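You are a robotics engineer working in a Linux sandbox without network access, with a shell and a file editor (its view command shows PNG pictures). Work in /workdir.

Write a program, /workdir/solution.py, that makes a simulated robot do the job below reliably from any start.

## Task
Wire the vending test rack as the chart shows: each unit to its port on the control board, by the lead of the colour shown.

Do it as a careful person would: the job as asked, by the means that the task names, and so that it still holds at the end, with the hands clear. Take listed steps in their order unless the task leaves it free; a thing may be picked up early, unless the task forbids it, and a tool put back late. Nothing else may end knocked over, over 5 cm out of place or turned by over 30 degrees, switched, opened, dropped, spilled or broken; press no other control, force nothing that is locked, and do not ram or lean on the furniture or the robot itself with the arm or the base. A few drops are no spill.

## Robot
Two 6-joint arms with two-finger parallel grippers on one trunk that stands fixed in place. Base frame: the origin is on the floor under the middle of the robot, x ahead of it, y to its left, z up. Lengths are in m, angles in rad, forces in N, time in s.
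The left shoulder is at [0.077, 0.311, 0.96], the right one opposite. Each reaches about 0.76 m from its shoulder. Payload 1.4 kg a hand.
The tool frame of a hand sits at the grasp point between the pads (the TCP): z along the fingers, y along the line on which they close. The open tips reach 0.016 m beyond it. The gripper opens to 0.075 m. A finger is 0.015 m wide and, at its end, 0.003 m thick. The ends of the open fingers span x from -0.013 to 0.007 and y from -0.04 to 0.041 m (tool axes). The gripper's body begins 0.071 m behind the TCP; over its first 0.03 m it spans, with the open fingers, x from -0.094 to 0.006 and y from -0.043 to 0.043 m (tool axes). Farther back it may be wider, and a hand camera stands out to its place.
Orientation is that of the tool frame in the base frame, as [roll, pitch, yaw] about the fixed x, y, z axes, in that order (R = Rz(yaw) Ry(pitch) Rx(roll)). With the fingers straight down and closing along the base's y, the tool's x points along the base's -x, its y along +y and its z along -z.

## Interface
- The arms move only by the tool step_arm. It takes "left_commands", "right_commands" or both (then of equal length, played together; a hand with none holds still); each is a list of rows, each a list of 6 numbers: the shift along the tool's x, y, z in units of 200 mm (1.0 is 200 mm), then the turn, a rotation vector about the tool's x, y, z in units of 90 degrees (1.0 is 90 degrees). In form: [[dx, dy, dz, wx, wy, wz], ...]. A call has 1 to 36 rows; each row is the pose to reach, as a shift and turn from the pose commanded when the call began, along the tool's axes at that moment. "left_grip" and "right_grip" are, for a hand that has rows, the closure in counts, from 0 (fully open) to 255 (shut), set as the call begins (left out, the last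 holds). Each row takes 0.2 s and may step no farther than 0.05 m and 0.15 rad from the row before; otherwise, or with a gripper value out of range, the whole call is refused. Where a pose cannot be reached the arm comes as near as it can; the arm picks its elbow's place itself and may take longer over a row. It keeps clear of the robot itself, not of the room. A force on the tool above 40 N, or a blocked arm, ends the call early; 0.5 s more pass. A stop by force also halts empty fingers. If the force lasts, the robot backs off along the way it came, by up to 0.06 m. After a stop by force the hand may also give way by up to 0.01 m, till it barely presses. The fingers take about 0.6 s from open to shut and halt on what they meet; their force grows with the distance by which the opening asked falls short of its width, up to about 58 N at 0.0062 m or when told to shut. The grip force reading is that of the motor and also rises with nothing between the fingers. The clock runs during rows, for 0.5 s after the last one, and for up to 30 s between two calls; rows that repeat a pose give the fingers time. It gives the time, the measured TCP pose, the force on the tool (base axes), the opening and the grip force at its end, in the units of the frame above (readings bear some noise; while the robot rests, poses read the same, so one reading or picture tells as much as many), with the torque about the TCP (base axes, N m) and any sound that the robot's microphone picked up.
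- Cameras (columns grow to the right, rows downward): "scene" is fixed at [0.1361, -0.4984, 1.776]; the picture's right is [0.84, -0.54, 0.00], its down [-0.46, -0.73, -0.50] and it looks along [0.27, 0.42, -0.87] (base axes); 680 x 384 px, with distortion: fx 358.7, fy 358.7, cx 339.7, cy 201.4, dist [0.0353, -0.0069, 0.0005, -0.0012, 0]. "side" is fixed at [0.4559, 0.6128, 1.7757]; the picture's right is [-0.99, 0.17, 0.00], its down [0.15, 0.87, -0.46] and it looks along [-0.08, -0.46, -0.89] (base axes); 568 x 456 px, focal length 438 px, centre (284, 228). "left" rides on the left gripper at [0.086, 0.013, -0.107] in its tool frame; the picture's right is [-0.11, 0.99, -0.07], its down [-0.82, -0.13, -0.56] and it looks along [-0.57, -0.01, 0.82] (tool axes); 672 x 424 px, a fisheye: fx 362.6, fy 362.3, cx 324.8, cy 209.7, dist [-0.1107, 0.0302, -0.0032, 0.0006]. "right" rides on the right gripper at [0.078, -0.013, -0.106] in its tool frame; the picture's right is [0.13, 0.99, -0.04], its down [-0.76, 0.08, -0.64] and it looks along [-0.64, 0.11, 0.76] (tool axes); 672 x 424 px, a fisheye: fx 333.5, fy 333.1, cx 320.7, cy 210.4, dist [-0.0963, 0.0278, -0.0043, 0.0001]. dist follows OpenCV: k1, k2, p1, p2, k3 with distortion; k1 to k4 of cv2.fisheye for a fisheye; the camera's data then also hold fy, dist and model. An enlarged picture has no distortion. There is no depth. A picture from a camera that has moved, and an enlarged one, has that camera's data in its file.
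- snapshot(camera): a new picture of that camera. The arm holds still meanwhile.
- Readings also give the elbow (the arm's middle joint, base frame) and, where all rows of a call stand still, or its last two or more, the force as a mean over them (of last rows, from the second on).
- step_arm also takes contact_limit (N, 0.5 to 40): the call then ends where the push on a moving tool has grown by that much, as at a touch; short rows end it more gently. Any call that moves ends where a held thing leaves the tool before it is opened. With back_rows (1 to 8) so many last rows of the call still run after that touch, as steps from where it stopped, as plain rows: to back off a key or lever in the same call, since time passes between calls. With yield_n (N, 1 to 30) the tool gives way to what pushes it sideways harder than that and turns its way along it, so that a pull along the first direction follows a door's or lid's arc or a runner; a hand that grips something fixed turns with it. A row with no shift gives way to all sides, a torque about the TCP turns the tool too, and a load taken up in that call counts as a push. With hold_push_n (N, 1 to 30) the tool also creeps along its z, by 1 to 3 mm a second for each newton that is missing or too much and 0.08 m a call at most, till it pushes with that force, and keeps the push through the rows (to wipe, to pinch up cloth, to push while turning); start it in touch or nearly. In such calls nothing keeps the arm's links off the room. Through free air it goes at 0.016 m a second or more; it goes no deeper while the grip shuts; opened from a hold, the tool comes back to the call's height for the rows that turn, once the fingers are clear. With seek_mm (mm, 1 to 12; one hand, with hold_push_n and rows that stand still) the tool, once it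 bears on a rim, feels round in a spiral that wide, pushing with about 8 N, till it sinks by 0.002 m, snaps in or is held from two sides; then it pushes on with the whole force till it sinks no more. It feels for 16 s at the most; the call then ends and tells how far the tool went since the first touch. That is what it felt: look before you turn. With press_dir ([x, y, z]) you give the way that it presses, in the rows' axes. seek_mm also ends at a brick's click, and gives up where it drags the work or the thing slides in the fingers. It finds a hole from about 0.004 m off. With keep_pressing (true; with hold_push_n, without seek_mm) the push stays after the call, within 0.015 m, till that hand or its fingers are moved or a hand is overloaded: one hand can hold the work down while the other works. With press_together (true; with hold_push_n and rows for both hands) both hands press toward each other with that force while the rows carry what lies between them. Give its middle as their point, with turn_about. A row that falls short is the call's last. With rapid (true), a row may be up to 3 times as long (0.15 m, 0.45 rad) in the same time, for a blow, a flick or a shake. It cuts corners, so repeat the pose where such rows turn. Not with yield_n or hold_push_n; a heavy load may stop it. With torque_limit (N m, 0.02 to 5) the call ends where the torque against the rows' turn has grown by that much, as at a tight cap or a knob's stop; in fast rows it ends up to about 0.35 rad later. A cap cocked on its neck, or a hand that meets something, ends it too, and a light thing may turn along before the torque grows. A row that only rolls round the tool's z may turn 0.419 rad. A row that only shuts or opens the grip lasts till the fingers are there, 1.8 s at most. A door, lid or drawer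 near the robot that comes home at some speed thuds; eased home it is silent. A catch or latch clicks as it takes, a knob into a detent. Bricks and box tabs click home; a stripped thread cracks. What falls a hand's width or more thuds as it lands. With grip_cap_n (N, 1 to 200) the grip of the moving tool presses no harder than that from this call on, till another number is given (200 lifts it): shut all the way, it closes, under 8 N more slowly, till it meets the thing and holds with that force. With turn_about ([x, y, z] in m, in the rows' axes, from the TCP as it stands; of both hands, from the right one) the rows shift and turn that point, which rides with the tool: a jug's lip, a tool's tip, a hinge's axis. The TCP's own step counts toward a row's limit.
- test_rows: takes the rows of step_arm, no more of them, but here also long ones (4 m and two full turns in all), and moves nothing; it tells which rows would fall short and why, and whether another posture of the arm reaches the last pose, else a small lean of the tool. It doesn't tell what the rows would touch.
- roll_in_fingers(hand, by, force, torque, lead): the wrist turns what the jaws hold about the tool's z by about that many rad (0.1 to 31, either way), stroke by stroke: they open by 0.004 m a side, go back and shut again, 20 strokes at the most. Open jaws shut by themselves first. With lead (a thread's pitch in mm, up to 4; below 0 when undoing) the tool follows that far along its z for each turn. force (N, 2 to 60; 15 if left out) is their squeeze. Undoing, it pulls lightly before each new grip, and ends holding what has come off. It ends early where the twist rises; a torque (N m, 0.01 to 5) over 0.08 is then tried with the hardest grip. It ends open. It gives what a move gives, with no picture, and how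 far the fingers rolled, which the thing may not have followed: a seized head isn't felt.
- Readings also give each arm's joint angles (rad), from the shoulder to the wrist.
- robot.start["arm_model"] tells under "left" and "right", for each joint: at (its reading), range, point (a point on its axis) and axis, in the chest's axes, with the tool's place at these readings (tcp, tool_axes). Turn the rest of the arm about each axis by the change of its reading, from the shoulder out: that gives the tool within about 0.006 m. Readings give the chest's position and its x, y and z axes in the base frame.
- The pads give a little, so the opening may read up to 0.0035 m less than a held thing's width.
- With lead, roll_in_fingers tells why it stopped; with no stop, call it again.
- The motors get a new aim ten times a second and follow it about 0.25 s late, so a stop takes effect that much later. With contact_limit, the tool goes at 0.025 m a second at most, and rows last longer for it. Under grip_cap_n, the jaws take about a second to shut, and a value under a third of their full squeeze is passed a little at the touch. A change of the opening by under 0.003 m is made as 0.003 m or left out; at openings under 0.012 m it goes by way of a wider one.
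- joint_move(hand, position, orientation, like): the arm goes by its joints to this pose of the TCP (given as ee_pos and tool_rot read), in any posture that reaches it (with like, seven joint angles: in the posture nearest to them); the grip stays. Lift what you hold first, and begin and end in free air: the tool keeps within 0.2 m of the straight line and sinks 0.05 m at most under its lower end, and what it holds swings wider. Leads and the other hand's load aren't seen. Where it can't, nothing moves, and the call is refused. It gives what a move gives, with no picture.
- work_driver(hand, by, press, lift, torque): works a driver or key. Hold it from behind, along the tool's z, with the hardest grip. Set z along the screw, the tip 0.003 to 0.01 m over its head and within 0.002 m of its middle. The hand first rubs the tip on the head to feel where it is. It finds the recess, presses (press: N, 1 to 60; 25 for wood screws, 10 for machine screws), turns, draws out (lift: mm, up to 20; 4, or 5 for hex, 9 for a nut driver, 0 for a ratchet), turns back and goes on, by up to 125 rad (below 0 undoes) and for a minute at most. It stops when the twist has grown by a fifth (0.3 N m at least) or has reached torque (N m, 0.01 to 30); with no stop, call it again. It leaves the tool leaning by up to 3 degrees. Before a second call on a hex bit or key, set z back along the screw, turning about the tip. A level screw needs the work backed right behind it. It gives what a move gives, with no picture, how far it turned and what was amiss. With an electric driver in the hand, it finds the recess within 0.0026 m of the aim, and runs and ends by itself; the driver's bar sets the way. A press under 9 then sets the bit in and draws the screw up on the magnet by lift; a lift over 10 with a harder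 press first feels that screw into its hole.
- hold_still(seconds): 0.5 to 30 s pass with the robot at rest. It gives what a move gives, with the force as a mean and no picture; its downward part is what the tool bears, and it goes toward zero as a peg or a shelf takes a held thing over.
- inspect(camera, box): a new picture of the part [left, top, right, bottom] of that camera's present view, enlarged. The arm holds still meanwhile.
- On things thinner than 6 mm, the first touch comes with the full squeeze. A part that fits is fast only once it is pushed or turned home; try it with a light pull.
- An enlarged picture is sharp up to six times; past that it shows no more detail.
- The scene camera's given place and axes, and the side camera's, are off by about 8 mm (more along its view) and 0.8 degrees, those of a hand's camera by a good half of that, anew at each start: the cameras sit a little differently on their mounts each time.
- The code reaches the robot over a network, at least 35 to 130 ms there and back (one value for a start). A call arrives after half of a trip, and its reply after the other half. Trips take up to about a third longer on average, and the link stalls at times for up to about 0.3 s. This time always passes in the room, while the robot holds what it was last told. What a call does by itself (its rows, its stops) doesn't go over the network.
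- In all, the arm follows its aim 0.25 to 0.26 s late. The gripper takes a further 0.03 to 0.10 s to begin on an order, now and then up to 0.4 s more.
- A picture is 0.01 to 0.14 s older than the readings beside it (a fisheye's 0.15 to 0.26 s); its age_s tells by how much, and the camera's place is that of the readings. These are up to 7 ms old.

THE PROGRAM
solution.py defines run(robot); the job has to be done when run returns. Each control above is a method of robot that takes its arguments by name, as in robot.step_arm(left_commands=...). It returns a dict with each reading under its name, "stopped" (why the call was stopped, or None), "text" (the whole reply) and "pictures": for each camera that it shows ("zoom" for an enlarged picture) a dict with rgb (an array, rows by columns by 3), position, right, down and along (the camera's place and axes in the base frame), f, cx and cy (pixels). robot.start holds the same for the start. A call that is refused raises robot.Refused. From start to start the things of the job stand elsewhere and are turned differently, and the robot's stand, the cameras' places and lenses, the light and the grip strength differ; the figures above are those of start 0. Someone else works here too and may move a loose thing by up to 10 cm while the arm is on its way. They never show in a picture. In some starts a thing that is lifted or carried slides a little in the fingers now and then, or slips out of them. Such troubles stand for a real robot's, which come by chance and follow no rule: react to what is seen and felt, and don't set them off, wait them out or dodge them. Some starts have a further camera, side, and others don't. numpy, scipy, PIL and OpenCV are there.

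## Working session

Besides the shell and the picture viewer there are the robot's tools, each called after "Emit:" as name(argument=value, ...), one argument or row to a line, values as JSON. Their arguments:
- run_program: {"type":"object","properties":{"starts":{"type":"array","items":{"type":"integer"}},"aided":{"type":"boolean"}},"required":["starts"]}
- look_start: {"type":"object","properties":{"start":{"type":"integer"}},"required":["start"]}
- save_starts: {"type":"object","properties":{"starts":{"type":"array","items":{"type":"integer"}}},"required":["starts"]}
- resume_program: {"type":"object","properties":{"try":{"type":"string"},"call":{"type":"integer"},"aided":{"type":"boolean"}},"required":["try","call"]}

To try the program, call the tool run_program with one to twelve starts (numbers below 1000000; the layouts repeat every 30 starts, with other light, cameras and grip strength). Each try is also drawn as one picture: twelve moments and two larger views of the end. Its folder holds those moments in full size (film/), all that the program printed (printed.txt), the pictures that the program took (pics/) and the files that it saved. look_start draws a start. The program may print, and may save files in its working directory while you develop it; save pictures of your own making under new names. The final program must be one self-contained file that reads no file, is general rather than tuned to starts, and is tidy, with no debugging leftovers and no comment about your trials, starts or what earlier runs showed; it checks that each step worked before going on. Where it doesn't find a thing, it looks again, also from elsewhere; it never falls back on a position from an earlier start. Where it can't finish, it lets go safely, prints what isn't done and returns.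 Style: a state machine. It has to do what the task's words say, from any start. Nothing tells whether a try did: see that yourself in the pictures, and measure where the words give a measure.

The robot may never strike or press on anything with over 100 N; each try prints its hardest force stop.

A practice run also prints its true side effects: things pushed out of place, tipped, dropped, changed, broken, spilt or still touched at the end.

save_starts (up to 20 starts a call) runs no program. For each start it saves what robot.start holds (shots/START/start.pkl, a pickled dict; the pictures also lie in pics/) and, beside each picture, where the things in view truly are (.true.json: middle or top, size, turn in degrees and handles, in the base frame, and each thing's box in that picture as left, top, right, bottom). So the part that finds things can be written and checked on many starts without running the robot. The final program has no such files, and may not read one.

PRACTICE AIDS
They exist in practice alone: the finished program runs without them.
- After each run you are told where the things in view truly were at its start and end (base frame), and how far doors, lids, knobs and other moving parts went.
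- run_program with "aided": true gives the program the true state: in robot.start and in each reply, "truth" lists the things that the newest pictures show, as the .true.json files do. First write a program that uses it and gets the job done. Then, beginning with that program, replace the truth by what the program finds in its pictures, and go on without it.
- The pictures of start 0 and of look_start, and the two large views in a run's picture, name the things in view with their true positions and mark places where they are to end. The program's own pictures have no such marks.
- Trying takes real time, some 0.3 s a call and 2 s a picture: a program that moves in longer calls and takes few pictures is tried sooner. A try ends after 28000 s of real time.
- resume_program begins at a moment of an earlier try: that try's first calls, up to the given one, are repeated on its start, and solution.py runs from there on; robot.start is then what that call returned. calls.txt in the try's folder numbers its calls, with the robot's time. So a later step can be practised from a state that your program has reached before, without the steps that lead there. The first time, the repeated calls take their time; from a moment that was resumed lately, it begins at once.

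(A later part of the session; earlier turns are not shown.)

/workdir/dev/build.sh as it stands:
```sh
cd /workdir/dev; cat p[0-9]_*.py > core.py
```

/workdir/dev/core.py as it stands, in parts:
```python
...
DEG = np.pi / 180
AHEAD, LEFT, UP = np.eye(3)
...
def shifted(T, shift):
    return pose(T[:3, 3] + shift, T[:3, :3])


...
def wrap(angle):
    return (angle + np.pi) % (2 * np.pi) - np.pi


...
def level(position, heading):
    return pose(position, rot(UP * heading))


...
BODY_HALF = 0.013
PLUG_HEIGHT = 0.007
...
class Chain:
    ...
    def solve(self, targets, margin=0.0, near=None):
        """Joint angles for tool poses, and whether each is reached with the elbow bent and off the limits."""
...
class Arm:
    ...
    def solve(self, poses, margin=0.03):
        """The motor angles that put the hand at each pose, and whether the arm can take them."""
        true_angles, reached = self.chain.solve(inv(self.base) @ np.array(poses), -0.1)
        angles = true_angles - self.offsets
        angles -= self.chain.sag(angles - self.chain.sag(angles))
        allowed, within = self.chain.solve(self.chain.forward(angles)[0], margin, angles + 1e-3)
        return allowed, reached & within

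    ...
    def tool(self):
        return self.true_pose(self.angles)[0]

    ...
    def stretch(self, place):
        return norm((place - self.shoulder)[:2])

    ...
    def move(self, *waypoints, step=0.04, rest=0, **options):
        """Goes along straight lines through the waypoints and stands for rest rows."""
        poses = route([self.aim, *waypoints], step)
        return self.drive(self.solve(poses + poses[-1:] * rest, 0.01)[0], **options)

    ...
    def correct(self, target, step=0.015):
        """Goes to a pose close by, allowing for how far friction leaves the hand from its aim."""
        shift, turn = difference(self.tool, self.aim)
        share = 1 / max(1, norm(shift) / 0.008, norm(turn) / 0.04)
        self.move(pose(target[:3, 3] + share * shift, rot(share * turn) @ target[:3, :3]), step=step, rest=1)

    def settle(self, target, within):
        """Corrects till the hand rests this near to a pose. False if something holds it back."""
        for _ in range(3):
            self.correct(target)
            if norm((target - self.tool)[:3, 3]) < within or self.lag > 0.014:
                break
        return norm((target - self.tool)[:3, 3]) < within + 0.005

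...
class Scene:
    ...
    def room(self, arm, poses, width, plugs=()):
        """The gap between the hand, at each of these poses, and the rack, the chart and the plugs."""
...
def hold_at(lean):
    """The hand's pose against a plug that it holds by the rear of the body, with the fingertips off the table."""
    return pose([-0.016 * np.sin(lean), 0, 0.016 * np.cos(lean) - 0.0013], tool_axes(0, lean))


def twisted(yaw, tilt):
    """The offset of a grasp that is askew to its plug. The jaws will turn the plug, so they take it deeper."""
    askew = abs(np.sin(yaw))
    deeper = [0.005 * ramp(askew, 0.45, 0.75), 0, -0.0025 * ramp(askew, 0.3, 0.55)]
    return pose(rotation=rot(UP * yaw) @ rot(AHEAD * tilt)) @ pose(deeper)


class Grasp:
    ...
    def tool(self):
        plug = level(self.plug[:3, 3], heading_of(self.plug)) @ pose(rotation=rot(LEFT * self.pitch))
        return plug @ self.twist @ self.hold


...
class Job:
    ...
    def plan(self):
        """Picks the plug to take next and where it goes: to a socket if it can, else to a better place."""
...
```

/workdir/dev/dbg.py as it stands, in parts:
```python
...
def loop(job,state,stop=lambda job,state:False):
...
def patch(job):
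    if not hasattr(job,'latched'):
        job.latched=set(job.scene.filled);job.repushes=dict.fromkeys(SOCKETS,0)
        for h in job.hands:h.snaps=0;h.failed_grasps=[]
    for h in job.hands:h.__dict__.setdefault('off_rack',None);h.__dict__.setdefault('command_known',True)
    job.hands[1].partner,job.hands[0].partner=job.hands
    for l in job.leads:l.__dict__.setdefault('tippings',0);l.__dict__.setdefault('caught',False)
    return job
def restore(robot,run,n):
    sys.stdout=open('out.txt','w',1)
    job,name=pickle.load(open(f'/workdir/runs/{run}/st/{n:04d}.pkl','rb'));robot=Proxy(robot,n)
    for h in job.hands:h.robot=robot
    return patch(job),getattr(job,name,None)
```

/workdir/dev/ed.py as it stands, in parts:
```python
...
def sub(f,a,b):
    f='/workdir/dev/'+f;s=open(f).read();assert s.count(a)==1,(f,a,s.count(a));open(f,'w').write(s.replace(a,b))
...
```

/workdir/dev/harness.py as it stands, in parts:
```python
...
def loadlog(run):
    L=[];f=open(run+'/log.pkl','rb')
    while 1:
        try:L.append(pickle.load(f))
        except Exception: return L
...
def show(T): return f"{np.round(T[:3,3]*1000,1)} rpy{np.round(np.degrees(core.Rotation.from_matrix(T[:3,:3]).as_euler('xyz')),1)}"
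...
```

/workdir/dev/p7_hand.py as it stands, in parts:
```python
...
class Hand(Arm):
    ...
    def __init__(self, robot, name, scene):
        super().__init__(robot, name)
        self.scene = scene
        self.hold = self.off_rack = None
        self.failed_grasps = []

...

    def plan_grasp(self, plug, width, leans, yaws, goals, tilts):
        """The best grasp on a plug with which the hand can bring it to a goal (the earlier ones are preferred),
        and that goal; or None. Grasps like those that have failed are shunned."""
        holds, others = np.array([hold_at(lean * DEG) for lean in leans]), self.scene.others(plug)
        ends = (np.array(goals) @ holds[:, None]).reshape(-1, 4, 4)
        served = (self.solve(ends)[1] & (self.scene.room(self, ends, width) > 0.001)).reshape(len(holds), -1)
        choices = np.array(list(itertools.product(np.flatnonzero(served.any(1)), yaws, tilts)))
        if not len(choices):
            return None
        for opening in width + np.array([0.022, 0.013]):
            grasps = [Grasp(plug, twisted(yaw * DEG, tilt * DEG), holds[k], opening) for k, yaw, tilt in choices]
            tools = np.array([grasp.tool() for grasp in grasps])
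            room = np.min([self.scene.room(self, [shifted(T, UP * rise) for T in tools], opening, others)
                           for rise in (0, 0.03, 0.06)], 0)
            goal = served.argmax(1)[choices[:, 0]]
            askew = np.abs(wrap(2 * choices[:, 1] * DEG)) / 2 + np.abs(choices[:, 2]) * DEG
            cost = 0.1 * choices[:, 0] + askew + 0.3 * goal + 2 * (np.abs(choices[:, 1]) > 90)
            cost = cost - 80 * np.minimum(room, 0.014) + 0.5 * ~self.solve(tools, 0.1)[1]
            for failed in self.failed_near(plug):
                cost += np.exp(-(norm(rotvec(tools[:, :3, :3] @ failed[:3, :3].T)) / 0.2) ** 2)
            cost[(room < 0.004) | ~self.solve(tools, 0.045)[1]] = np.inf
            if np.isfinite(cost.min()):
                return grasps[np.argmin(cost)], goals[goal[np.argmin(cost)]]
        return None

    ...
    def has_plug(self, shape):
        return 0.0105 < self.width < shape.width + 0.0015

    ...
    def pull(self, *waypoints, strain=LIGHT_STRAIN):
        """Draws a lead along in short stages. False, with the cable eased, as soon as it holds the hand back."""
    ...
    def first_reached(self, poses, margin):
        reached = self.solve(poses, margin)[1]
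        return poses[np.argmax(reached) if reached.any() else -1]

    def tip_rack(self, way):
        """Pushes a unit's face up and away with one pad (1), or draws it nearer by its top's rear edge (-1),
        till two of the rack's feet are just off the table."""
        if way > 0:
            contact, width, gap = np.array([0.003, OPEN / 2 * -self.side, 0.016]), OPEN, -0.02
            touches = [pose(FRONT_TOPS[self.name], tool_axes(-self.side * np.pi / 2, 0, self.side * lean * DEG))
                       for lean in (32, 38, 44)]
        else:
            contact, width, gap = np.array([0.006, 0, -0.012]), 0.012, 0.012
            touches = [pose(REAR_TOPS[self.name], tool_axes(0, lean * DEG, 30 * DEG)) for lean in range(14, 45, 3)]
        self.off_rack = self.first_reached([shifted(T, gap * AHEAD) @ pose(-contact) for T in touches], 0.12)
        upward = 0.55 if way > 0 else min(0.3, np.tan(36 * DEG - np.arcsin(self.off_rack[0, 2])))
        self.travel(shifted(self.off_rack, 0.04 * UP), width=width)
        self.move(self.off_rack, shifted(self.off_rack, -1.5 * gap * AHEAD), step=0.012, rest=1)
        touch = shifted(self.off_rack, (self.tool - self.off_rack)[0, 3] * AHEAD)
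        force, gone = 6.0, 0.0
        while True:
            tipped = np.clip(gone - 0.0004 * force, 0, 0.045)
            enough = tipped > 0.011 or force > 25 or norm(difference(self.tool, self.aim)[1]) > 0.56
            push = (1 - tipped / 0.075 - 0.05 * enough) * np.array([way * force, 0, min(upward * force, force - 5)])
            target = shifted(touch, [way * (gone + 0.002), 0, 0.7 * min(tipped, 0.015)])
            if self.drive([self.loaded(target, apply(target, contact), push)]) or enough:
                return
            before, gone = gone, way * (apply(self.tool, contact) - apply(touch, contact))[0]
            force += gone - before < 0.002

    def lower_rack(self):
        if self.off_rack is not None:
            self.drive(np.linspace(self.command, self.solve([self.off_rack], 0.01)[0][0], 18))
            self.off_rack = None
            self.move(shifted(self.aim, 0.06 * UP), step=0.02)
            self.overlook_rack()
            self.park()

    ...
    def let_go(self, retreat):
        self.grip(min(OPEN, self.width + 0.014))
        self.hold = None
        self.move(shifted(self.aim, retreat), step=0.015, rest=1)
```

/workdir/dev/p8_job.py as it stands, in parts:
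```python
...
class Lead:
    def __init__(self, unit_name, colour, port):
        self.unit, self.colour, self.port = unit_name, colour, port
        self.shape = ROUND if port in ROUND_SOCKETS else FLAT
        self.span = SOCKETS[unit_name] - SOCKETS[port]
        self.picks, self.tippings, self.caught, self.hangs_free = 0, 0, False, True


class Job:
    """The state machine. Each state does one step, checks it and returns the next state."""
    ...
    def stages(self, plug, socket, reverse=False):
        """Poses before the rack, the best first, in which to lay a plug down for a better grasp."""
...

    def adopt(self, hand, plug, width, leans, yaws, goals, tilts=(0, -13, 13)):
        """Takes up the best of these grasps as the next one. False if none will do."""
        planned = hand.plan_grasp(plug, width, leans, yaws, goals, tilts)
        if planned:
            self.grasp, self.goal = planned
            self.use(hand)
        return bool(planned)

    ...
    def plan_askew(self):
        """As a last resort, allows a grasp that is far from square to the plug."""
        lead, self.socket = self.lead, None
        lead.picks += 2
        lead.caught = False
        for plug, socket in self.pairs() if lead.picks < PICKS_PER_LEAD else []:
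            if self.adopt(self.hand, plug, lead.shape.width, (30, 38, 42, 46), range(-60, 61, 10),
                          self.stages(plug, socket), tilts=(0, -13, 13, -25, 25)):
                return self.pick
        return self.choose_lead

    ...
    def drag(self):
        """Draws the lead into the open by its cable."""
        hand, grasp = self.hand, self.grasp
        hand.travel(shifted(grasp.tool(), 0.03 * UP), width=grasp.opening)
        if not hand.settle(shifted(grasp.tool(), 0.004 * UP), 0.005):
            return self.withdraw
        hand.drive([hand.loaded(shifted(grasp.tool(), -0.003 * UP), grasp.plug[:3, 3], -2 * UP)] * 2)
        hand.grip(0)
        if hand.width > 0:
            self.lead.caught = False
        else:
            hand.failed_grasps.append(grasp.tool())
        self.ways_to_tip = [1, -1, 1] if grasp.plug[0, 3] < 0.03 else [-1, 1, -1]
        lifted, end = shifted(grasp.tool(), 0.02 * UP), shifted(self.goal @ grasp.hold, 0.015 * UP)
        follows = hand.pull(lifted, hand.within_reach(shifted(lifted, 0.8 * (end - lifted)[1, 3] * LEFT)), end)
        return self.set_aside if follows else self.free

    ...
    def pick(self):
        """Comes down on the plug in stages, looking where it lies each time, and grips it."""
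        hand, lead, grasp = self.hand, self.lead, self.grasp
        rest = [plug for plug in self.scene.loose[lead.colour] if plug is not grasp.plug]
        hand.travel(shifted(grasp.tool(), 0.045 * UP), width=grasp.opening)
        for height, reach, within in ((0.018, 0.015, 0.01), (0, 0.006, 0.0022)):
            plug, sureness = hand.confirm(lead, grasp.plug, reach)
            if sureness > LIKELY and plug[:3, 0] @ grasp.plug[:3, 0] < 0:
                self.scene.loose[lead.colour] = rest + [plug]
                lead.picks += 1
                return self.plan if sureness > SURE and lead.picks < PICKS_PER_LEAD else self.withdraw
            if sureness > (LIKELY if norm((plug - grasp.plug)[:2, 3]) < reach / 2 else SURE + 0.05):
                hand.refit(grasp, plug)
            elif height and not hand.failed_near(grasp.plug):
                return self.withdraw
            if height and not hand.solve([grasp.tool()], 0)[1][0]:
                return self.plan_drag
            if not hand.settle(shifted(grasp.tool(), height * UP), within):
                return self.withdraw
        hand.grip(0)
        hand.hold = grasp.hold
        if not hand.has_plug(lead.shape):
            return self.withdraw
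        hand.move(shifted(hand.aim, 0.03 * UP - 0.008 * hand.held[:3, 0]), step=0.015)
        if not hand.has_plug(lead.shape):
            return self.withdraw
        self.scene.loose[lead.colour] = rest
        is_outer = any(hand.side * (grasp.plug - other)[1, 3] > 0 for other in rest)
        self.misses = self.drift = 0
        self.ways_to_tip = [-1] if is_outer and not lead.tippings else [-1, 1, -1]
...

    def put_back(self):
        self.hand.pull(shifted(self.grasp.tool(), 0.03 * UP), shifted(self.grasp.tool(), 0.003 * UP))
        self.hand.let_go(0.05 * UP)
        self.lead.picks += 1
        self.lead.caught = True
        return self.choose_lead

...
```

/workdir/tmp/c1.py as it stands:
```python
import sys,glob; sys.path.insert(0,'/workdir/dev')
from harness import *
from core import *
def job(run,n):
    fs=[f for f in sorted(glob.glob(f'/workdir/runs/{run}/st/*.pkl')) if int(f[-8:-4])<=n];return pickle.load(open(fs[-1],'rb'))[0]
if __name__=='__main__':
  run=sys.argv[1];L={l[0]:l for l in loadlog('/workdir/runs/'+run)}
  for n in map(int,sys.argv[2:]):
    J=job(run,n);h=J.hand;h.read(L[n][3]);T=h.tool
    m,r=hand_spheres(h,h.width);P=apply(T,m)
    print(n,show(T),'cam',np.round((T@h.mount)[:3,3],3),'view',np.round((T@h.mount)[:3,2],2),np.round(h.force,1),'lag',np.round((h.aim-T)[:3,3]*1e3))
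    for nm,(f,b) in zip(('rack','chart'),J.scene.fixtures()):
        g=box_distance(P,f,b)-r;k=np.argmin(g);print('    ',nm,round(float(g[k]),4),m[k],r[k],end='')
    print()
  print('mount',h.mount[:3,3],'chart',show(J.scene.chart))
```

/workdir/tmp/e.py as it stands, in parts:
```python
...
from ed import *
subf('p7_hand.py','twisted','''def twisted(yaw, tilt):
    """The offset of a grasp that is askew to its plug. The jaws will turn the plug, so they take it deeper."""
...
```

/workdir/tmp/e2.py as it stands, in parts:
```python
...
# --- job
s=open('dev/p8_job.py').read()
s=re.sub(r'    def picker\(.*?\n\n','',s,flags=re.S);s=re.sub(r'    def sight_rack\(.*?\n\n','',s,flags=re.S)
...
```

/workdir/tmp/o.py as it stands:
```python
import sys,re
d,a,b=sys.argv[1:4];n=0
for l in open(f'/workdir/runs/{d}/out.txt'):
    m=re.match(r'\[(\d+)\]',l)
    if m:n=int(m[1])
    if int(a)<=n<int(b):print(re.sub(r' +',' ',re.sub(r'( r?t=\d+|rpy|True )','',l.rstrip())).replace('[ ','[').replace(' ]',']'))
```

View /workdir/tmp/m.png

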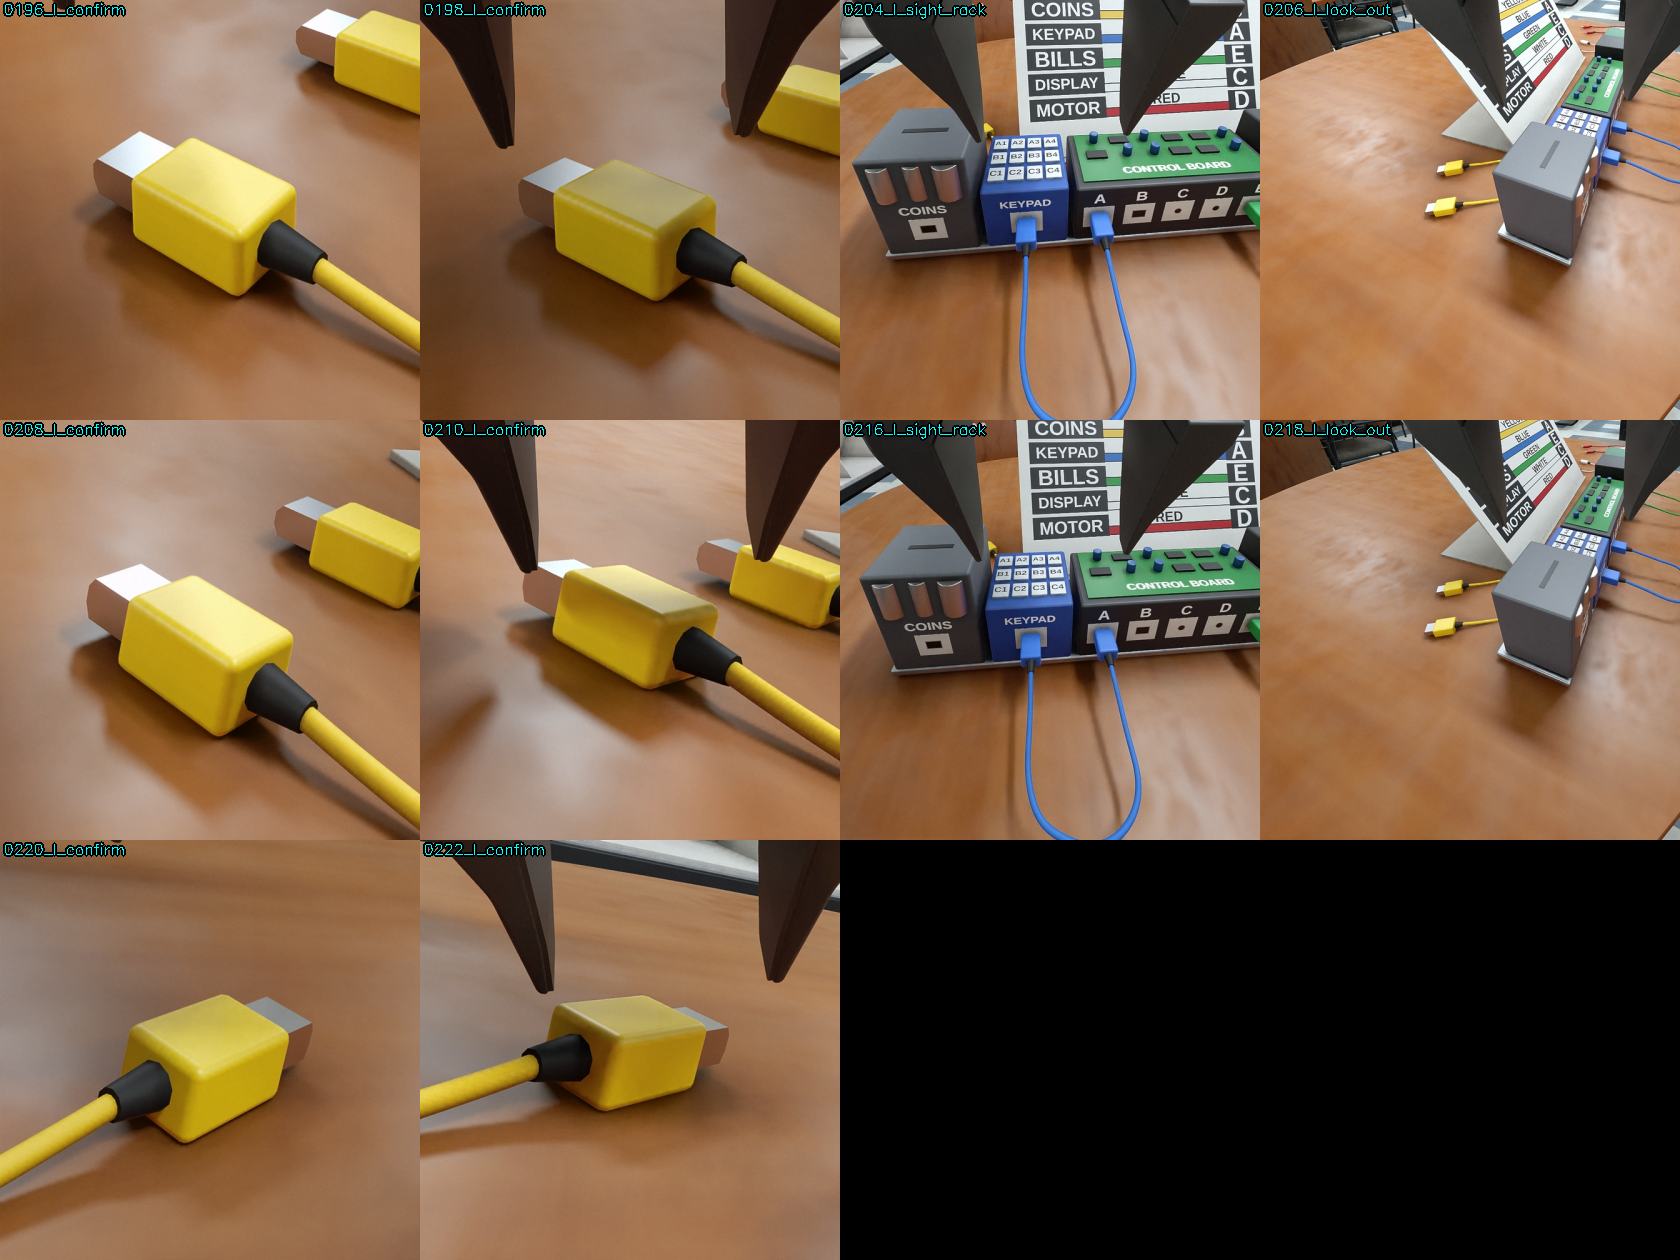

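```bash
cd /workdir && cat dev/ed.py && python3 - <<'E'
import sys; sys.path.insert(0,'dev')
from ed import *
sub('p8_job.py','''            if self.adopt(self.hand, plug, lead.shape.width, (30, 38, 42, 46), range(-60, 61, 10),
                          self.stages(plug, socket), tilts=(0, -13, 13, -25, 25)):''',
'''            if self.adopt(self.hand, plug, lead.shape.width, range(30, 49, 2), range(-55, 56, 5),
                          self.stages(plug, socket), tilts=range(-25, 26, 5), gap=0.001):''')
sub('p8_job.py','''    def adopt(self, hand, plug, width, leans, yaws, goals, tilts=(0, -13, 13)):''','''    def adopt(self, hand, plug, width, leans, yaws, goals, tilts=(0, -13, 13), gap=0.004):''')
sub('p8_job.py','''hand.plan_grasp(plug, width, leans, yaws, goals, tilts)''','''hand.plan_grasp(plug, width, leans, yaws, goals, tilts, gap)''')
sub('p7_hand.py','''def plan_grasp(self, plug, width, leans, yaws, goals, tilts):''','''def plan_grasp(self, plug, width, leans, yaws, goals, tilts, gap):''')
sub('p7_hand.py','''cost[(room < 0.004) |''','''cost[(room < gap) |''')
sub('p7_hand.py','''        self.hold = self.off_rack = None
        self.failed_grasps = []''','''        self.hold = self.off_rack = None
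        self.askew, self.failed_grasps = False, []''')
sub('p7_hand.py','''        return 0.0105 < self.width < shape.width + 0.0015''','''        """By the opening. Taken askew, a plug may be held corner to corner."""
        return 0.0105 < self.width < np.hypot(shape.width, 2 * BODY_HALF * self.askew) + 0.0015''')
sub('p7_hand.py','''        self.hold = None
        self.move(shifted(self.aim, retreat)''','''        self.hold, self.askew = None, False
        self.move(shifted(self.aim, retreat)''')
sub('p8_job.py','''        for height, reach, within in ((0.018, 0.015, 0.01), (0, 0.006, 0.0022)):''','''        for height, reach, within in ((0.018, 0.015, 0.01), (0, 0.006, 0.0022 + 0.016 * abs(grasp.twist[2, 1]))):''')
sub('p8_job.py','''        hand.hold = grasp.hold
''','''        hand.hold, hand.askew = grasp.hold, abs(grasp.twist[1, 0]) > 0.5
''')
E
sh dev/build.sh; sed -i "s/h.__dict__.setdefault('off_rack',None);/h.__dict__.setdefault('off_rack',None);h.__dict__.setdefault('askew',False);/" dev/dbg.py
cat > solution.py <<'E'
import sys,time
sys.path.insert(0,'/workdir/dev')
import dbg,core
def run(robot):
    job,state=dbg.restore(robot,'059_start359',191)
    dbg.loop(job,state,lambda job,state:job.lead.colour!='yellow')
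E
```

```text
import re
def sub(f,a,b):
    f='/workdir/dev/'+f;s=open(f).read();assert s.count(a)==1,(f,a,s.count(a));open(f,'w').write(s.replace(a,b))
def subf(f,name,new):
    f='/workdir/dev/'+f;new=new.strip('\n');indent=re.match(' *',new)[0]
    s=open(f).read();m=re.search(rf'^{indent}def {name}\(.*?(?=\n\n{indent}(def |@|class )|\n\n\n|\Z)',s,re.S|re.M);assert m,name
    open(f,'w').write(s[:m.start()]+new+s[m.end():])
```

Emit:
resume_program(
  try="059_start359",
  call=191,
  aided=true,
)

```text
start 359: the program ran to its end; ended at 375 s after 102 calls; force stops 0; side effects: none; picture: runs/060_start359/film.png
truly, at the start (base frame, m): yellow lead middle [0.655, 0.146, 0.739]; yellow plug middle [0.72, 0.233, 0.743], turned -55.0 degrees; yellow plug middle [0.759, 0.175, 0.743], turned -55.0 degrees; blue lead middle [0.406, 0.049, 0.739]; blue plug middle [0.486, 0.087, 0.743], turned -88.0 degrees; blue plug middle [0.488, 0.017, 0.743], turned -88.0 degrees; green lead middle [0.387, -0.231, 0.739]; green plug middle [0.463, -0.185, 0.743], turned -82.0 degrees; green plug middle [0.473, -0.255, 0.743], turned -82.0 degrees; white lead middle [0.639, -0.412, 0.739]; white plug middle [0.74, -0.345, 0.743], turned -98.0 degrees; white plug middle [0.73, -0.415, 0.743], turned -99.0 degrees; red lead middle [0.661, -0.611, 0.738]; red plug middle [0.744, -0.524, 0.743], turned -60.0 degrees; red plug middle [0.778, -0.585, 0.743], turned -60.0 degrees; vending test rack middle [0.583, -0.08, 0.799], turned -89.0 degrees
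truly, at the end (base frame, m): yellow lead middle [0.656, 0.144, 0.739]; yellow plug middle [0.732, 0.207, 0.743], turned -75.0 degrees; yellow plug middle [0.759, 0.175, 0.743], turned -55.0 degrees; blue lead middle [0.443, 0.061, 0.77]; blue plug middle [0.523, 0.097, 0.781], turned -89.0 degrees; blue plug middle [0.523, 0.027, 0.781], turned -89.0 degrees; green lead middle [0.444, -0.173, 0.771]; green plug middle [0.524, -0.137, 0.781], turned -90.0 degrees; green plug middle [0.525, -0.207, 0.781], turned -90.0 degrees; white lead middle [0.639, -0.412, 0.739]; white plug middle [0.74, -0.346, 0.743], turned -98.0 degrees; white plug middle [0.73, -0.415, 0.743], turned -99.0 degrees; red lead middle [0.661, -0.611, 0.738]; red plug middle [0.744, -0.524, 0.743], turned -60.0 degrees; red plug middle [0.778, -0.585, 0.743], turned -60.0 degrees
```

```bash
cd /workdir && python3 tmp/sum.py 060; python3 tmp/o.py 060_start359 191 240 | grep -v "plan_grasp None" | cut -c1-200 | head -40;python3 - <<'E'
import sys; sys.path.insert(0,'/workdir/tmp')
from c1 import *
print([(n,o['left_width']) for n,name,k,o,dt in loadlog('/workdir/runs/060_start359') if 205<n<222 and name=='step_arm'])
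E
```

```text
060_start359 [292] t=371 rt=160 CHOOSE_LEAD yellow None 
    yellow@191: l-----------------<plan_askew>-PW l---------------<plan_askew>-- l---------------<plan_askew>-PW l-----------------<plan_askew>-- l-----------------<plan_askew>-- l---------------<plan_askew>
    END ['A', 'BILLS', 'E', 'KEYPAD'] 4
[191] LOCATE yellow BILLS
 sight_rack W [535.1 -93. 733.3] [-0.1 0.1 -0.5]
[195] PLAN yellow BILLS ([184. 313. 7.] [0. 0. 35.], [223. 255. 7.] [0. 0. 35.])
[195] PLAN_DRAG yellow None
[205] PLAN_ASKEW yellow None
 plan_grasp (twist -2.3] [-25. 0. -35.] hold [-10.7 0. 10.6] [180. 42. 180.] open 0.040 plug [182. 312.9 4.5] [1.4 2.2 32.9], [-70. 315. 7.] [0. 0. 14.3])
[205] PICK yellow None
 confirm ([178.6 312.5 -2.1] [0.5 0.9 33.7], 0.98)
 settle [2.6 -0.4 5.8]
 confirm ([178.8 312.1 0.3] [0.7 0.7 33.8], 0.93)
 settle [2.2 0.3 8.7]
[211] WITHDRAW yellow None
[213] CHOOSE_LEAD yellow None ([190. 301. 7.] [0. 0. 24.], [223. 255. 7.] [0. 0. 35.])
[213] LOCATE yellow None
 sight_rack W [534.8 -91.1 732.] [-0.1 0.1 -0.3]
[217] PLAN yellow None ([190. 301. 7.] [0. 0. 24.], [223. 255. 7.] [0. 0. 35.])
[217] PLAN_DRAG yellow None
[227] PLAN_ASKEW yellow None
[227] CHOOSE_LEAD yellow None ([190. 301. 7.] [0. 0. 24.], [223. 255. 7.] [0. 0. 35.])
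[227] LOCATE yellow None
 sight_rack W [534.4 -91.7 732.3] [-0.1 0.1 -0.3]
[231] PLAN yellow None ([190. 301. 7.] [0. 0. 24.], [223. 255. 7.] [0. 0. 35.])
[231] PLAN_DRAG yellow None
[(206, 0.0395), (208, 0.0395), (210, 0.0395), (211, 0.0), (212, 0.014), (213, 0.014), (214, 0.075), (216, 0.075), (218, 0.075), (220, 0.075)]
```

```bash
cd /workdir; cat > tmp/g3.py <<'E'
from c1 import *
J=job('059_start359',195);h=J.hands[0];S=J.scene
inner=S.loose['yellow'][0]
for a in (45,55,65,75,85,95,105):
    p=level([.116+.083*np.cos(a*DEG),.265+.083*np.sin(a*DEG),.005],a*DEG);S.loose['yellow']=[inner,p]
    s=J.plan();print(show(p),s.__name__,(show(J.grasp.twist),show(J.grasp.hold),S.room(h,[J.grasp.tool()],.04)) if s.__name__=='pick' else '')
E
cd tmp && python3 g3.py
```

```text
[174.7 323.7   5. ] rpy[ 0.  0. 45.] plan_drag 
[163.6 333.    5. ] rpy[ 0.  0. 55.] plan_drag 
[151.1 340.2   5. ] rpy[ 0.  0. 65.] plan_drag 
[137.5 345.2   5. ] rpy[ 0.  0. 75.] pick ('[ 3.4  2.6 -2.4] rpy[-13.   0.  45.]', '[ 2.8  0.  14.5] rpy[180. -10. 180.]', array([0.0143]))
[123.2 347.7   5. ] rpy[ 0.  0. 85.] pick ('[ 2.   0.7 -2.4] rpy[-13.   0.  35.]', '[ 2.8  0.  14.5] rpy[180. -10. 180.]', array([0.0053]))
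[108.8 347.7   5. ] rpy[ 0.  0. 95.] plan_drag 
[ 94.5 345.2   5. ] rpy[  0.   0. 105.] plan_drag 
```

```bash
cd /workdir && cat > tmp/g4.py <<'E'
from c1 import *
J=job('059_start359',195);h=J.hands[0];S=J.scene
inner=S.loose['yellow'][0]
for a in (45,55,65,75,85,95,105):
    plug=level([.116+.083*np.cos(a*DEG),.265+.083*np.sin(a*DEG),.005],a*DEG)
    C=np.array(list(itertools.product((-10,0,10,20,30,40,46),range(-180,180,5),(0,-13,13))))
    C=C[np.abs(np.sin(C[:,1]*DEG))<.83]
    tools=np.array([Grasp(plug,twisted(y*DEG,t*DEG),hold_at(l*DEG),.03).tool() for l,y,t in C])
    room=S.room(h,tools,.04,[inner]);k=room>.004;C,tools,room=C[k],tools[k],room[k]
    ok=h.solve(tools,.045)[1]
    o=np.argsort(np.abs(wrap(2*C[:,1]*DEG))/2+np.abs(C[:,2])*DEG)
    print(a,round(h.stretch(plug[:3,3]),3),[(*map(int,C[i]),round(float(room[i]*1e3))) for i in o if ok[i]][:7])
for hd in range(-180,1,20):
    g=level([-.07,.315,.007],hd*DEG);e=[g@hold_at(l*DEG) for l in (-10,0,10,20,30,40)]
    print(hd,h.solve(e)[1]*1,np.round(S.room(h,e,.018)*1e3))
E
cd tmp && python3 g4.py
```

```text
45 0.638 []
55 0.626 []
65 0.613 []
75 0.599 [(46, -150, 13, 6), (-10, 40, -13, 12), (-10, 45, -13, 14)]
85 0.585 [(46, -165, 13, 8), (46, -160, 13, 8), (46, -155, 13, 4), (-10, 25, -13, 4), (40, -140, 0, 8), (-10, 30, -13, 4), (40, -135, 0, 10)]
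95 0.57 [(40, -180, 13, 9), (46, -175, 13, 8), (46, -160, 0, 6), (46, -170, 13, 8), (46, -155, 0, 5), (46, -165, 13, 4), (40, -135, -13, 12)]
105 0.556 [(46, -175, 0, 6), (46, -170, 0, 6), (46, -180, 13, 7), (46, -165, 0, 4), (46, 175, 13, 8), (40, 170, 13, 7), (46, 170, 13, 8)]
-180 [0 0 0 0 0 0] [  9.  -6. -24. -31. -31. -25.]
-160 [0 0 0 0 0 0] [ 13.   8.   9.  11.  -9. -15.]
-140 [0 0 0 0 0 0] [26. 26. 22.  9.  4.  4.]
-120 [1 1 1 0 0 0] [26. 26. 19. 15. 15. 18.]
-100 [1 1 1 1 1 1] [23. 20. 19. 19. 22. 22.]
-80 [1 1 1 1 1 1] [ 2.  5.  9. 15. 21. 22.]
-60 [1 1 1 1 1 1] [-25. -16.  -5.   3.  12.  22.]
-40 [1 1 1 1 1 1] [-37. -25. -13.  -1.  14.  22.]
-20 [1 1 1 1 1 1] [-31. -23.  -8.  14.  23.  22.]
0 [1 1 1 1 1 1] [-41. -26. -11.   1.  20.  22.]
```

```bash
cd /workdir && python3 tmp/sum.py 04 05 2>/dev/null | grep -E "start|askew>-*P" | grep -B1 "askew>-*P" | cut -c1-200; ls -d runs/*_start{6,36,66,96,306} | tr '\n' ' '; python3 tmp/sum.py 048_start306 | cut -c1-200; grep -E "(PLAN|DRAG|PUT_BACK) white" runs/048_start306/out.txt | cut -c1-150; grep -n "FOOT\|_TOPS\|SLIDING" dev/p2_rack.py; ls -t tmp/*.py | head -12
```

```text
runs/009_start6 runs/014_start6 runs/018_start6 runs/020_start6 runs/021_start6 runs/023_start6 runs/028_start6 runs/030_start6 runs/031_start36 runs/031_start6 runs/035_start6 runs/036_start6 runs/037_start6 runs/040_start66 runs/041_start36 runs/041_start66 runs/042_start36 runs/042_start66 runs/043_start66 runs/044_start66 runs/045_start66 runs/046_start66 runs/047_start36 runs/047_start66 runs/047_start96 runs/048_start306 048_start306 [831] t=966 rt=1814 FINISH red COINS 
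    blue@45: lPcaeuR(KE,12) lPcaeuR(A,16)
    green@118: lPcaeuR(E,14) lPcaeuR(BI,14)
    yellow@189: l-PHcL lPcaeuR(B,16) lPcaeuR(CO,12)
    white@302: l--PHFFT lDFFFFT lDFFFFT lDFFT l-------------Ds l---DFT
    red@711: lPHcaeuR(D,14) lPcaeuR(MO,18)RRRRRRRR<finish>
    END ['A', 'B', 'BILLS', 'COINS', 'D', 'E', 'KEYPAD', 'MOTOR'] 8
[306] t=337 rt=511 PLAN white COINS ([ 153.  -284.2    7. ] rpy[  0.   2. -18.], [ 130.1 -351.7    7. ] rpy[  0.   0. -18.])
[355] t=394 rt=600 PUT_BACK white None ([ 152.  -284.3    7. ] rpy[  0.   2. -18.], [ 112.1 -349.    57. ] rpy[ 0. -1. -7.])
[363] t=405 rt=612 PLAN_DRAG white None 
[373] t=416 rt=624 DRAG white None ([ 152.  -284.3    7. ] rpy[  0.   2. -18.], [ 127.2 -353.7   10. ] rpy[  0. -17.  -8.])
[469] t=537 rt=970 PUT_BACK white None ([ 147.9 -281.3    7. ] rpy[  0.   1. -18.], [ 150.7 -373.2    7. ] rpy[ 0.  0. -5.])
[479] t=550 rt=993 PLAN_DRAG white None 
[489] t=561 rt=1006 DRAG white None ([ 148.7 -279.2    7. ] rpy[  0.   1. -17.], [ 109.  -362.4    8. ] rpy[-0. -6. -7.])
[587] t=685 rt=1339 PUT_BACK white None ([ 148.5 -277.2    7. ] rpy[ 0.  3. -7.], [ 152.2 -360.3    8. ] rpy[ 0. -7. -0.])
[597] t=698 rt=1360 PLAN_DRAG white None 
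[607] t=709 rt=1371 DRAG white None ([ 148.4 -276.2    8. ] rpy[ 0.  4. -6.], [ 117.3 -352.9    8. ] rpy[-0. -5. -3.])
[644] t=758 rt=1487 PUT_BACK white None ([ 145.3 -275.4    8. ] rpy[ 0.  4. -5.], [ 137.3 -341.9   10. ] rpy[  0. -15.  -6.])
[652] t=769 rt=1502 PLAN_DRAG white None 
[662] t=780 rt=1513 DRAG white None ([ 145.4 -276.4    8. ] rpy[ 0.  4. -6.], [ 130.4 -342.8    8. ] rpy[-0. -5. -4.])
[685] t=806 rt=1561 PLAN_DRAG white None 
[695] t=820 rt=1573 DRAG white None ([ 145.3 -275.4    8. ] rpy[ 0.  4. -3.], [  83.4 -386.8   11. ] rpy[-0. -4. -5.])
[706] t=832 rt=1600 PUT_BACK white None ([ 145.4 -276.4    8. ] rpy[ 0.  4. -3.], [  59.7 -398.8    8. ] rpy[-0. -5.  8.])
7:FOOT_Y, FOOT_FRICTION, SLIDING_FORCE = 0.28, 0.6, 14
8:REAR_TOPS = {"left": (0.088, 0.245, 0.124), "right": (0.088, -0.145, 0.110)}
9:FRONT_TOPS = {"left": (0, 0.24, 0.104), "right": (0, -0.1, 0.092)}
tmp/g4.py
tmp/g3.py
tmp/g2.py
tmp/g1.py
tmp/cen.py
tmp/e.py
tmp/ft.py
tmp/t.py
tmp/ef.py
tmp/tc2.py
tmp/tc.py
tmp/e2.py
```

```bash
cd /workdir
python3 tmp/sum.py 039 040 041 048 055 056 059 2>/dev/null | grep -E "start|(yellow|white|red)@.*(FF|DF|T)" | grep -B1 "@" | grep -v "^--" | cut -c1-110 | sed 's/ \[[0-9]*\] t=.*//' | sed 's/-\+/-/g' | tr '\n' ' ' | sed 's/ 0\([0-9][0-9]\)_/\n0\1_/g'; echo; cat dev/exp9.py
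```

```text
039_start33     white@331: lPHFFcaXL lPcaeuR(DI,14) lPcaXL lPcaeuR(C,16)
039_start41     white@300: l-PDFs lPHcaeuR(C,14) lPW l-PcL lPW lPcaeuR(DI,16)
039_start43     white@335: lPHFFFcaeuR(C,16) lPcaeuR(DI,16)
039_start44     yellow@231: lPHFFcaeuR(B,12) lPcaeuR(CO,12)
040_start66     white@300: l-PHFFT lDW lDW l-DW lDW l-DW lDW lDW lDW
040_start68     yellow@190: l-Ds l-Ds l-PHFFT l-DFs l-PW l
041_start1     white@316: l-Ds l-PHFFT l-DW l-DFFFFT l-DW lDF<lower_lead>s l
041_start36     white@306: l-PH!FT lDFFFFT lDW lDW lDW lDW lDW l-DW
041_start38     white@374: l-Ds l-Ds l-PHFFT l-Ds l-PHFFFFT lDW l-DW lDW
041_start59     yellow@186: l-DF<lower_lead>s lPHcaeuR(B,12) lPcaeuR(CO,14)
041_start66     white@304: l-PHFFT lDW lDFFFFT lDFFFFT lDW l-DF#
048_start300     yellow@191: lPH!FT lDs lDs lPHcaeuR(B,14) lPcaeuR(CO,14)     white@365: l-PH!FT l-DFs lPHcaeuR(C,16) lPcaeuR(DI,14)
048_start303     white@315: lPHFFc?aXL lPcaeuR(DI,14) lPcaeuR(C,16)
048_start306     white@302: l-PHFFT lDFFFFT lDFFFFT lDFFT l-Ds l-DFT
055_start313     white@286: lPHFFcaeuR(C,14) lPcaeuR(DI,12)
055_start314     yellow@209: lPHFFFFT lDs lPHcaeuR(B,16) lPcaeuR(CO,14)
056_start333     white@335: lPHFFcabaeuR(C,16) lPcaeuR(DI,14) 
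from dbg import *
import dbg
def rk(robot): r=robot.rack; return r and (r['centre'],r['yaw'],r.get('tilt'))
def peek(s,tag):
    s.robot.snapshot(camera='scene');s.look([.05,s.tool[1,3],.1],.9);print('   RACK',tag,rk(s.robot))
_l=Hand.lower_rack
def lower(s):
    peek(s,'up');_l(s)
Hand.lower_rack=lower
def run(robot,which=slice(2,4)):
    sys.stdout=open('out.txt','w',1)
    job=Job(Proxy(robot));loop(job,job.calibrate,lambda j,s:s.__name__=='choose_lead');print('   RACK',rk(job.hand.robot))
    for lead in job.leads:lead.picks=99
    for lead in job.leads[which]:
        lead.picks=PICKS_PER_LEAD-7;last=[]
        loop(job,job.choose_lead,lambda j,s:last.append(s.__name__) or s.__name__ in('land','finish','carry'))
        if last[-1]=='land':
            print('FREED',lead.colour);h=job.hand;h.look([.12,h.side*.4,0],.8)
            h.move(h.within_reach(level([.14,h.side*.42,.012],0)@hold_at(35*DEG)),step=.025);h.let_go(.05*UP)
        lead.picks=99
    save(job,job.choose_lead)
```

```bash
cd /workdir && python3 - <<'E'
import sys; sys.path.insert(0,'dev')
from ed import *
sub('p7_hand.py','''    def tip_rack(self, way):''','''    def tip_rack(self, way, stroke=0.011):''')
sub('p7_hand.py','''enough = tipped > 0.011 or''','''enough = tipped > stroke or''')
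sub('p7_hand.py','''0.7 * min(tipped, 0.015)''','''0.7 * min(tipped, stroke + 0.004)''')
sub('p8_job.py','''    def put_back(self):''','''    def prop(self):
        """The cable runs round the rack's feet. The rack's end is rested on the held plug, which keeps both feet
        off the table till the rack is next tipped."""
        hand, side = self.hand, self.hand.side
        props = [level([0.06, 0.316 * side, PLUG_HEIGHT], -side * turn * DEG) @ hand.hold for turn in (90, 75, 60)]
        under = hand.first_reached(props, 0.05)
        hand.pull(shifted(self.grasp.tool(), 0.03 * UP), shifted(under, [0, 0.04 * side, 0.02]))
        hand.partner.tip_rack(-1, 0.022)
        hand.correct(shifted(under, [0, 0.03 * side, 0.001]))
        hand.settle(under, 0.002)
        hand.partner.lower_rack()
        self.scene.loose[self.lead.colour].append(hand.held)
        hand.let_go([0, 0.03 * side, 0.01])
        self.lead.caught = self.lead.propped = True
        return self.plan_drag

    def put_back(self):''')
sub('p8_job.py','''self.caught, self.hangs_free = 0, 0, False, True''','''self.caught, self.propped, self.hangs_free = 0, 0, False, False, True''')
sub('p8_job.py','''[1, -1, 1] if grasp.plug[0, 3] < 0.03 else''','''[1, -1, 1] if grasp.plug[0, 3] < 0.03 and not self.lead.propped else''')
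E
sh dev/build.sh; sed -i "s/l.__dict__.setdefault('caught',False)/l.__dict__.setdefault('caught',False);l.__dict__.setdefault('propped',False)/" dev/dbg.py
cat > solution.py <<'E'
import sys,time
sys.path.insert(0,'/workdir/dev')
import dbg,core,exp9
_f=core.Job.free
def free(s):
    return s.prop if s.hand.hold is not None and not s.lead.propped else _f(s)
core.Job.free=free
def run(robot):
    exp9.run(robot,slice(3,4))
E
```

```text
(no output)
```

Emit:
run_program(
  starts=[306,96],
  aided=true,
)

```text
start 306: the program ran to its end; ended at 470 s after 412 calls; force stops 0; side effects: none; picture: runs/061_start306/film.png
truly, at the start (base frame, m): yellow lead middle [0.66, 0.441, 0.739]; yellow plug middle [0.768, 0.442, 0.744], turned -109.0 degrees; yellow plug middle [0.745, 0.375, 0.744], turned -109.0 degrees; blue lead middle [0.393, 0.116, 0.74]; blue plug middle [0.471, 0.156, 0.744], turned -86.0 degrees; blue plug middle [0.476, 0.087, 0.744], turned -86.0 degrees; green lead middle [0.388, -0.105, 0.74]; green plug middle [0.472, -0.077, 0.744], turned -94.0 degrees; green plug middle [0.467, -0.147, 0.744], turned -94.0 degrees; white lead middle [0.563, -0.254, 0.739]; white plug middle [0.677, -0.256, 0.744], turned -109.0 degrees; white plug middle [0.653, -0.323, 0.744], turned -109.0 degrees; red lead middle [0.577, -0.366, 0.739]; red plug middle [0.693, -0.399, 0.744], turned -123.0 degrees; red plug middle [0.656, -0.458, 0.744], turned -123.0 degrees
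truly, at the end (base frame, m): yellow lead middle [0.66, 0.441, 0.739]; yellow plug middle [0.768, 0.442, 0.744], turned -109.0 degrees; yellow plug middle [0.745, 0.375, 0.744], turned -109.0 degrees; blue lead middle [0.393, 0.116, 0.74]; blue plug middle [0.471, 0.156, 0.744], turned -86.0 degrees; blue plug middle [0.476, 0.087, 0.744], turned -86.0 degrees; green lead middle [0.388, -0.105, 0.74]; green plug middle [0.472, -0.077, 0.744], turned -94.0 degrees; green plug middle [0.467, -0.147, 0.744], turned -94.0 degrees; white lead middle [0.567, -0.293, 0.741]; white plug middle [0.68, -0.253, 0.744], turned -108.0 degrees; white plug middle [0.582, -0.43, 0.744], turned -106.0 degrees; red lead middle [0.558, -0.38, 0.739]; red plug middle [0.663, -0.425, 0.744], turned -124.0 degrees; red plug middle [0.65, -0.454, 0.744], turned -118.0 degrees; wiring chart middle [0.75, 0.034, 0.87], turned -90.0 degrees

start 96: the program ran to its end; ended at 551 s after 470 calls; force stops 1, the hardest at 40 N; side effects: none; picture: runs/061_start96/film.png
truly, at the start (base frame, m): yellow lead middle [0.612, 0.493, 0.75]; yellow plug middle [0.72, 0.494, 0.754], turned -109.0 degrees; yellow plug middle [0.697, 0.427, 0.754], turned -109.0 degrees; blue lead middle [0.345, 0.168, 0.75]; blue plug middle [0.423, 0.208, 0.754], turned -86.0 degrees; blue plug middle [0.428, 0.139, 0.754], turned -86.0 degrees; green lead middle [0.34, -0.053, 0.75]; green plug middle [0.424, -0.025, 0.754], turned -94.0 degrees; green plug middle [0.419, -0.095, 0.754], turned -94.0 degrees; white lead middle [0.515, -0.202, 0.75]; white plug middle [0.629, -0.204, 0.755], turned -109.0 degrees; white plug middle [0.605, -0.271, 0.754], turned -109.0 degrees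; red lead middle [0.529, -0.314, 0.75]; red plug middle [0.645, -0.347, 0.754], turned -123.0 degrees; red plug middle [0.608, -0.406, 0.754], turned -123.0 degrees
truly, at the end (base frame, m): yellow lead middle [0.612, 0.493, 0.75]; yellow plug middle [0.72, 0.494, 0.754], turned -109.0 degrees; yellow plug middle [0.697, 0.427, 0.754], turned -109.0 degrees; blue lead middle [0.345, 0.168, 0.75]; blue plug middle [0.423, 0.208, 0.754], turned -86.0 degrees; blue plug middle [0.428, 0.139, 0.754], turned -86.0 degrees; green lead middle [0.34, -0.053, 0.75]; green plug middle [0.424, -0.025, 0.754], turned -94.0 degrees; green plug middle [0.419, -0.095, 0.754], turned -94.0 degrees; white lead middle [0.511, -0.213, 0.76]; white plug middle [0.614, -0.216, 0.756], turned -80.0 degrees; white plug middle [0.598, -0.25, 0.755], turned -98.0 degrees; red lead middle [0.531, -0.314, 0.75]; red plug middle [0.648, -0.348, 0.754], turned -123.0 degrees; red plug middle [0.608, -0.406, 0.754], turned -123.0 degrees; vending test rack middle [0.553, 0.084, 0.811], turned -93.0 degrees
```

```bash
cd /workdir && python3 tmp/sum.py 061 | grep white | sed 's/-\+/-/g'; for s in 306 96; do awk '/PROP/{p=1} p{print} /FREE/{if(p&&n++>0)exit}' runs/061_start$s/out.txt | grep -v "tip_rack\|plan_grasp None" | sed 's/  */ /g' | cut -c1-170 | head -19; echo; done; ls runs/061_start306/v | sed -n 24,44p | tr '\n' ' '
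```

```text
061_start96 [470] t=551 rt=789 CHOOSE_LEAD white None 
    white@46: l-PW l-PW l-PHF<prop>DFFFFT lDFFFFT lDFFFT
061_start306 [412] t=470 rt=500 CHOOSE_LEAD white None 
    white@46: l-PHF<prop>-Ds l-PHFFT l-Ds l-PHFFFFT l<plan_askew>
[61] t=81 rt=23 PROP white None 
 pull True [ 54. -360. 35.]
 settle False [ 5.8 -16.7 2.5]
 RACK up ([0.57, 0.03, 0.805], -91.0, 8)
 sight_rack True W [523.4 34.4 735.8] rpy[-0. 0.1 -0.6]
[114] t=135 rt=97 PLAN_DRAG white None 
 plan_grasp (twist -1.7] rpy[ 0. 0. 28.] hold [-10.3 0. 11. ] rpy[180. 40. 180.] open 0.025 plug [ 73.7 -380. 3.5] rpy[ 0. 0. -1.8], [ 20. -400. 12.] rpy[ 0. 0. -24.7]) 
[124] t=147 rt=108 DRAG white None ([ 152. -284.3 7. ] rpy[ 0. 1. -18.], [ 88.2 -352.4 11. ] rpy[ 0. -23. 53.])
 settle True [-0.2 0.6 0.1]
 pull True [ 11. -395. 34.]
[138] t=161 rt=136 SET_ASIDE white None 
 pull True [ 12. -395. 26.]
[141] t=165 rt=141 CHOOSE_LEAD white None ([ 152. -284.3 7. ] rpy[ 0. 1. -18.], [ 73.7 -385.6 8. ] rpy[ 0. -4. 23.])
[141] t=165 rt=141 LOCATE white None 
 sight_rack True W [523.1 35.9 736.7] rpy[ 0. 0.1 -0. ]
[145] t=171 rt=146 PLAN white None ([ 152. -284.3 7. ] rpy[ 0. 1. -18.], [ 73.7 -385.6 8. ] rpy[ 0. -4. 23.])
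 plan_grasp (twist rpy[0. 0. 0.] hold [-8. 0. 12.6] rpy[180. 30. 180.] open 0.036 plug [ 69.5 -385.8 13.2] rpy[ 0.9 4.9 24. ], [ -70. -315. 7.] rpy[ 0. 0. -14.3]) 
[145] t=171 rt=146 PICK white None 
 confirm ([ 68.1 -386.7 6. ] rpy[-7. 3.2 23.6], 0.94) 

[91] t=117 rt=52 PROP white None 
 pull True [ 60. -362. 38.]
 settle False [ 3.2 -30.8 7.8]
 RACK up ([0.521, 0.083, 0.816], -90.0, 9)
 sight_rack True W [475.4 86.1 744.8] rpy[-0. 0.1 -0.7]
[134] t=163 rt=91 PLAN_DRAG white None 
 plan_grasp (twist rpy[ 0. 0. 15.] hold [-11.5 0. 9.8] rpy[180. 46. 180.] open 0.034 plug [ -31.9 -285.9 3.5] rpy[ 0. 0. -67.9], [ 20. -400. 12.] rpy[ 0. 0. -59.5]) 
[146] t=178 rt=103 DRAG white None ([ 138. -300. 8.] rpy[ 0. -4. -23.], [ 125. -353. 7.] rpy[ 0. 0. -19.])
 settle True [2.9 3.3 1.5]
 pull False [ -33. -288. 35.]
[154] t=189 rt=114 FREE white None 
 pull True [ -39. -278. 31.]
 pull False [ -33. -291. 30.]
 pull False [ -22. -294. 41.]
 RACK up ([0.528, 0.082, 0.81], -90.0, 0)
 sight_rack True W [474.1 85.2 744.6] rpy[-0. 0.1 -0.3]
[184] t=222 rt=176 FREE white None 

0052_r_confirm.pkl 0054_r_confirm.pkl 0107_l_peek.pkl 0111_l_sight_rack.pkl 0116_r_look_out.pkl 0118_r_look_out.pkl 0120_r_look_out.pkl 0122_r_look_out.pkl 0124_r_look_out.pkl 0143_r_sight_rack.pkl 0145_r_look_out.pkl 0147_r_confirm.pkl 0149_r_confirm.pkl 0202_l_peek.pkl 0206_l_sight_rack.pkl 0216_r_sight_rack.pkl 0218_r_look_out.pkl 0220_r_look_out.pkl 0222_r_look_out.pkl 0224_r_look_out.pkl 0226_r_look_out.pkl 
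```

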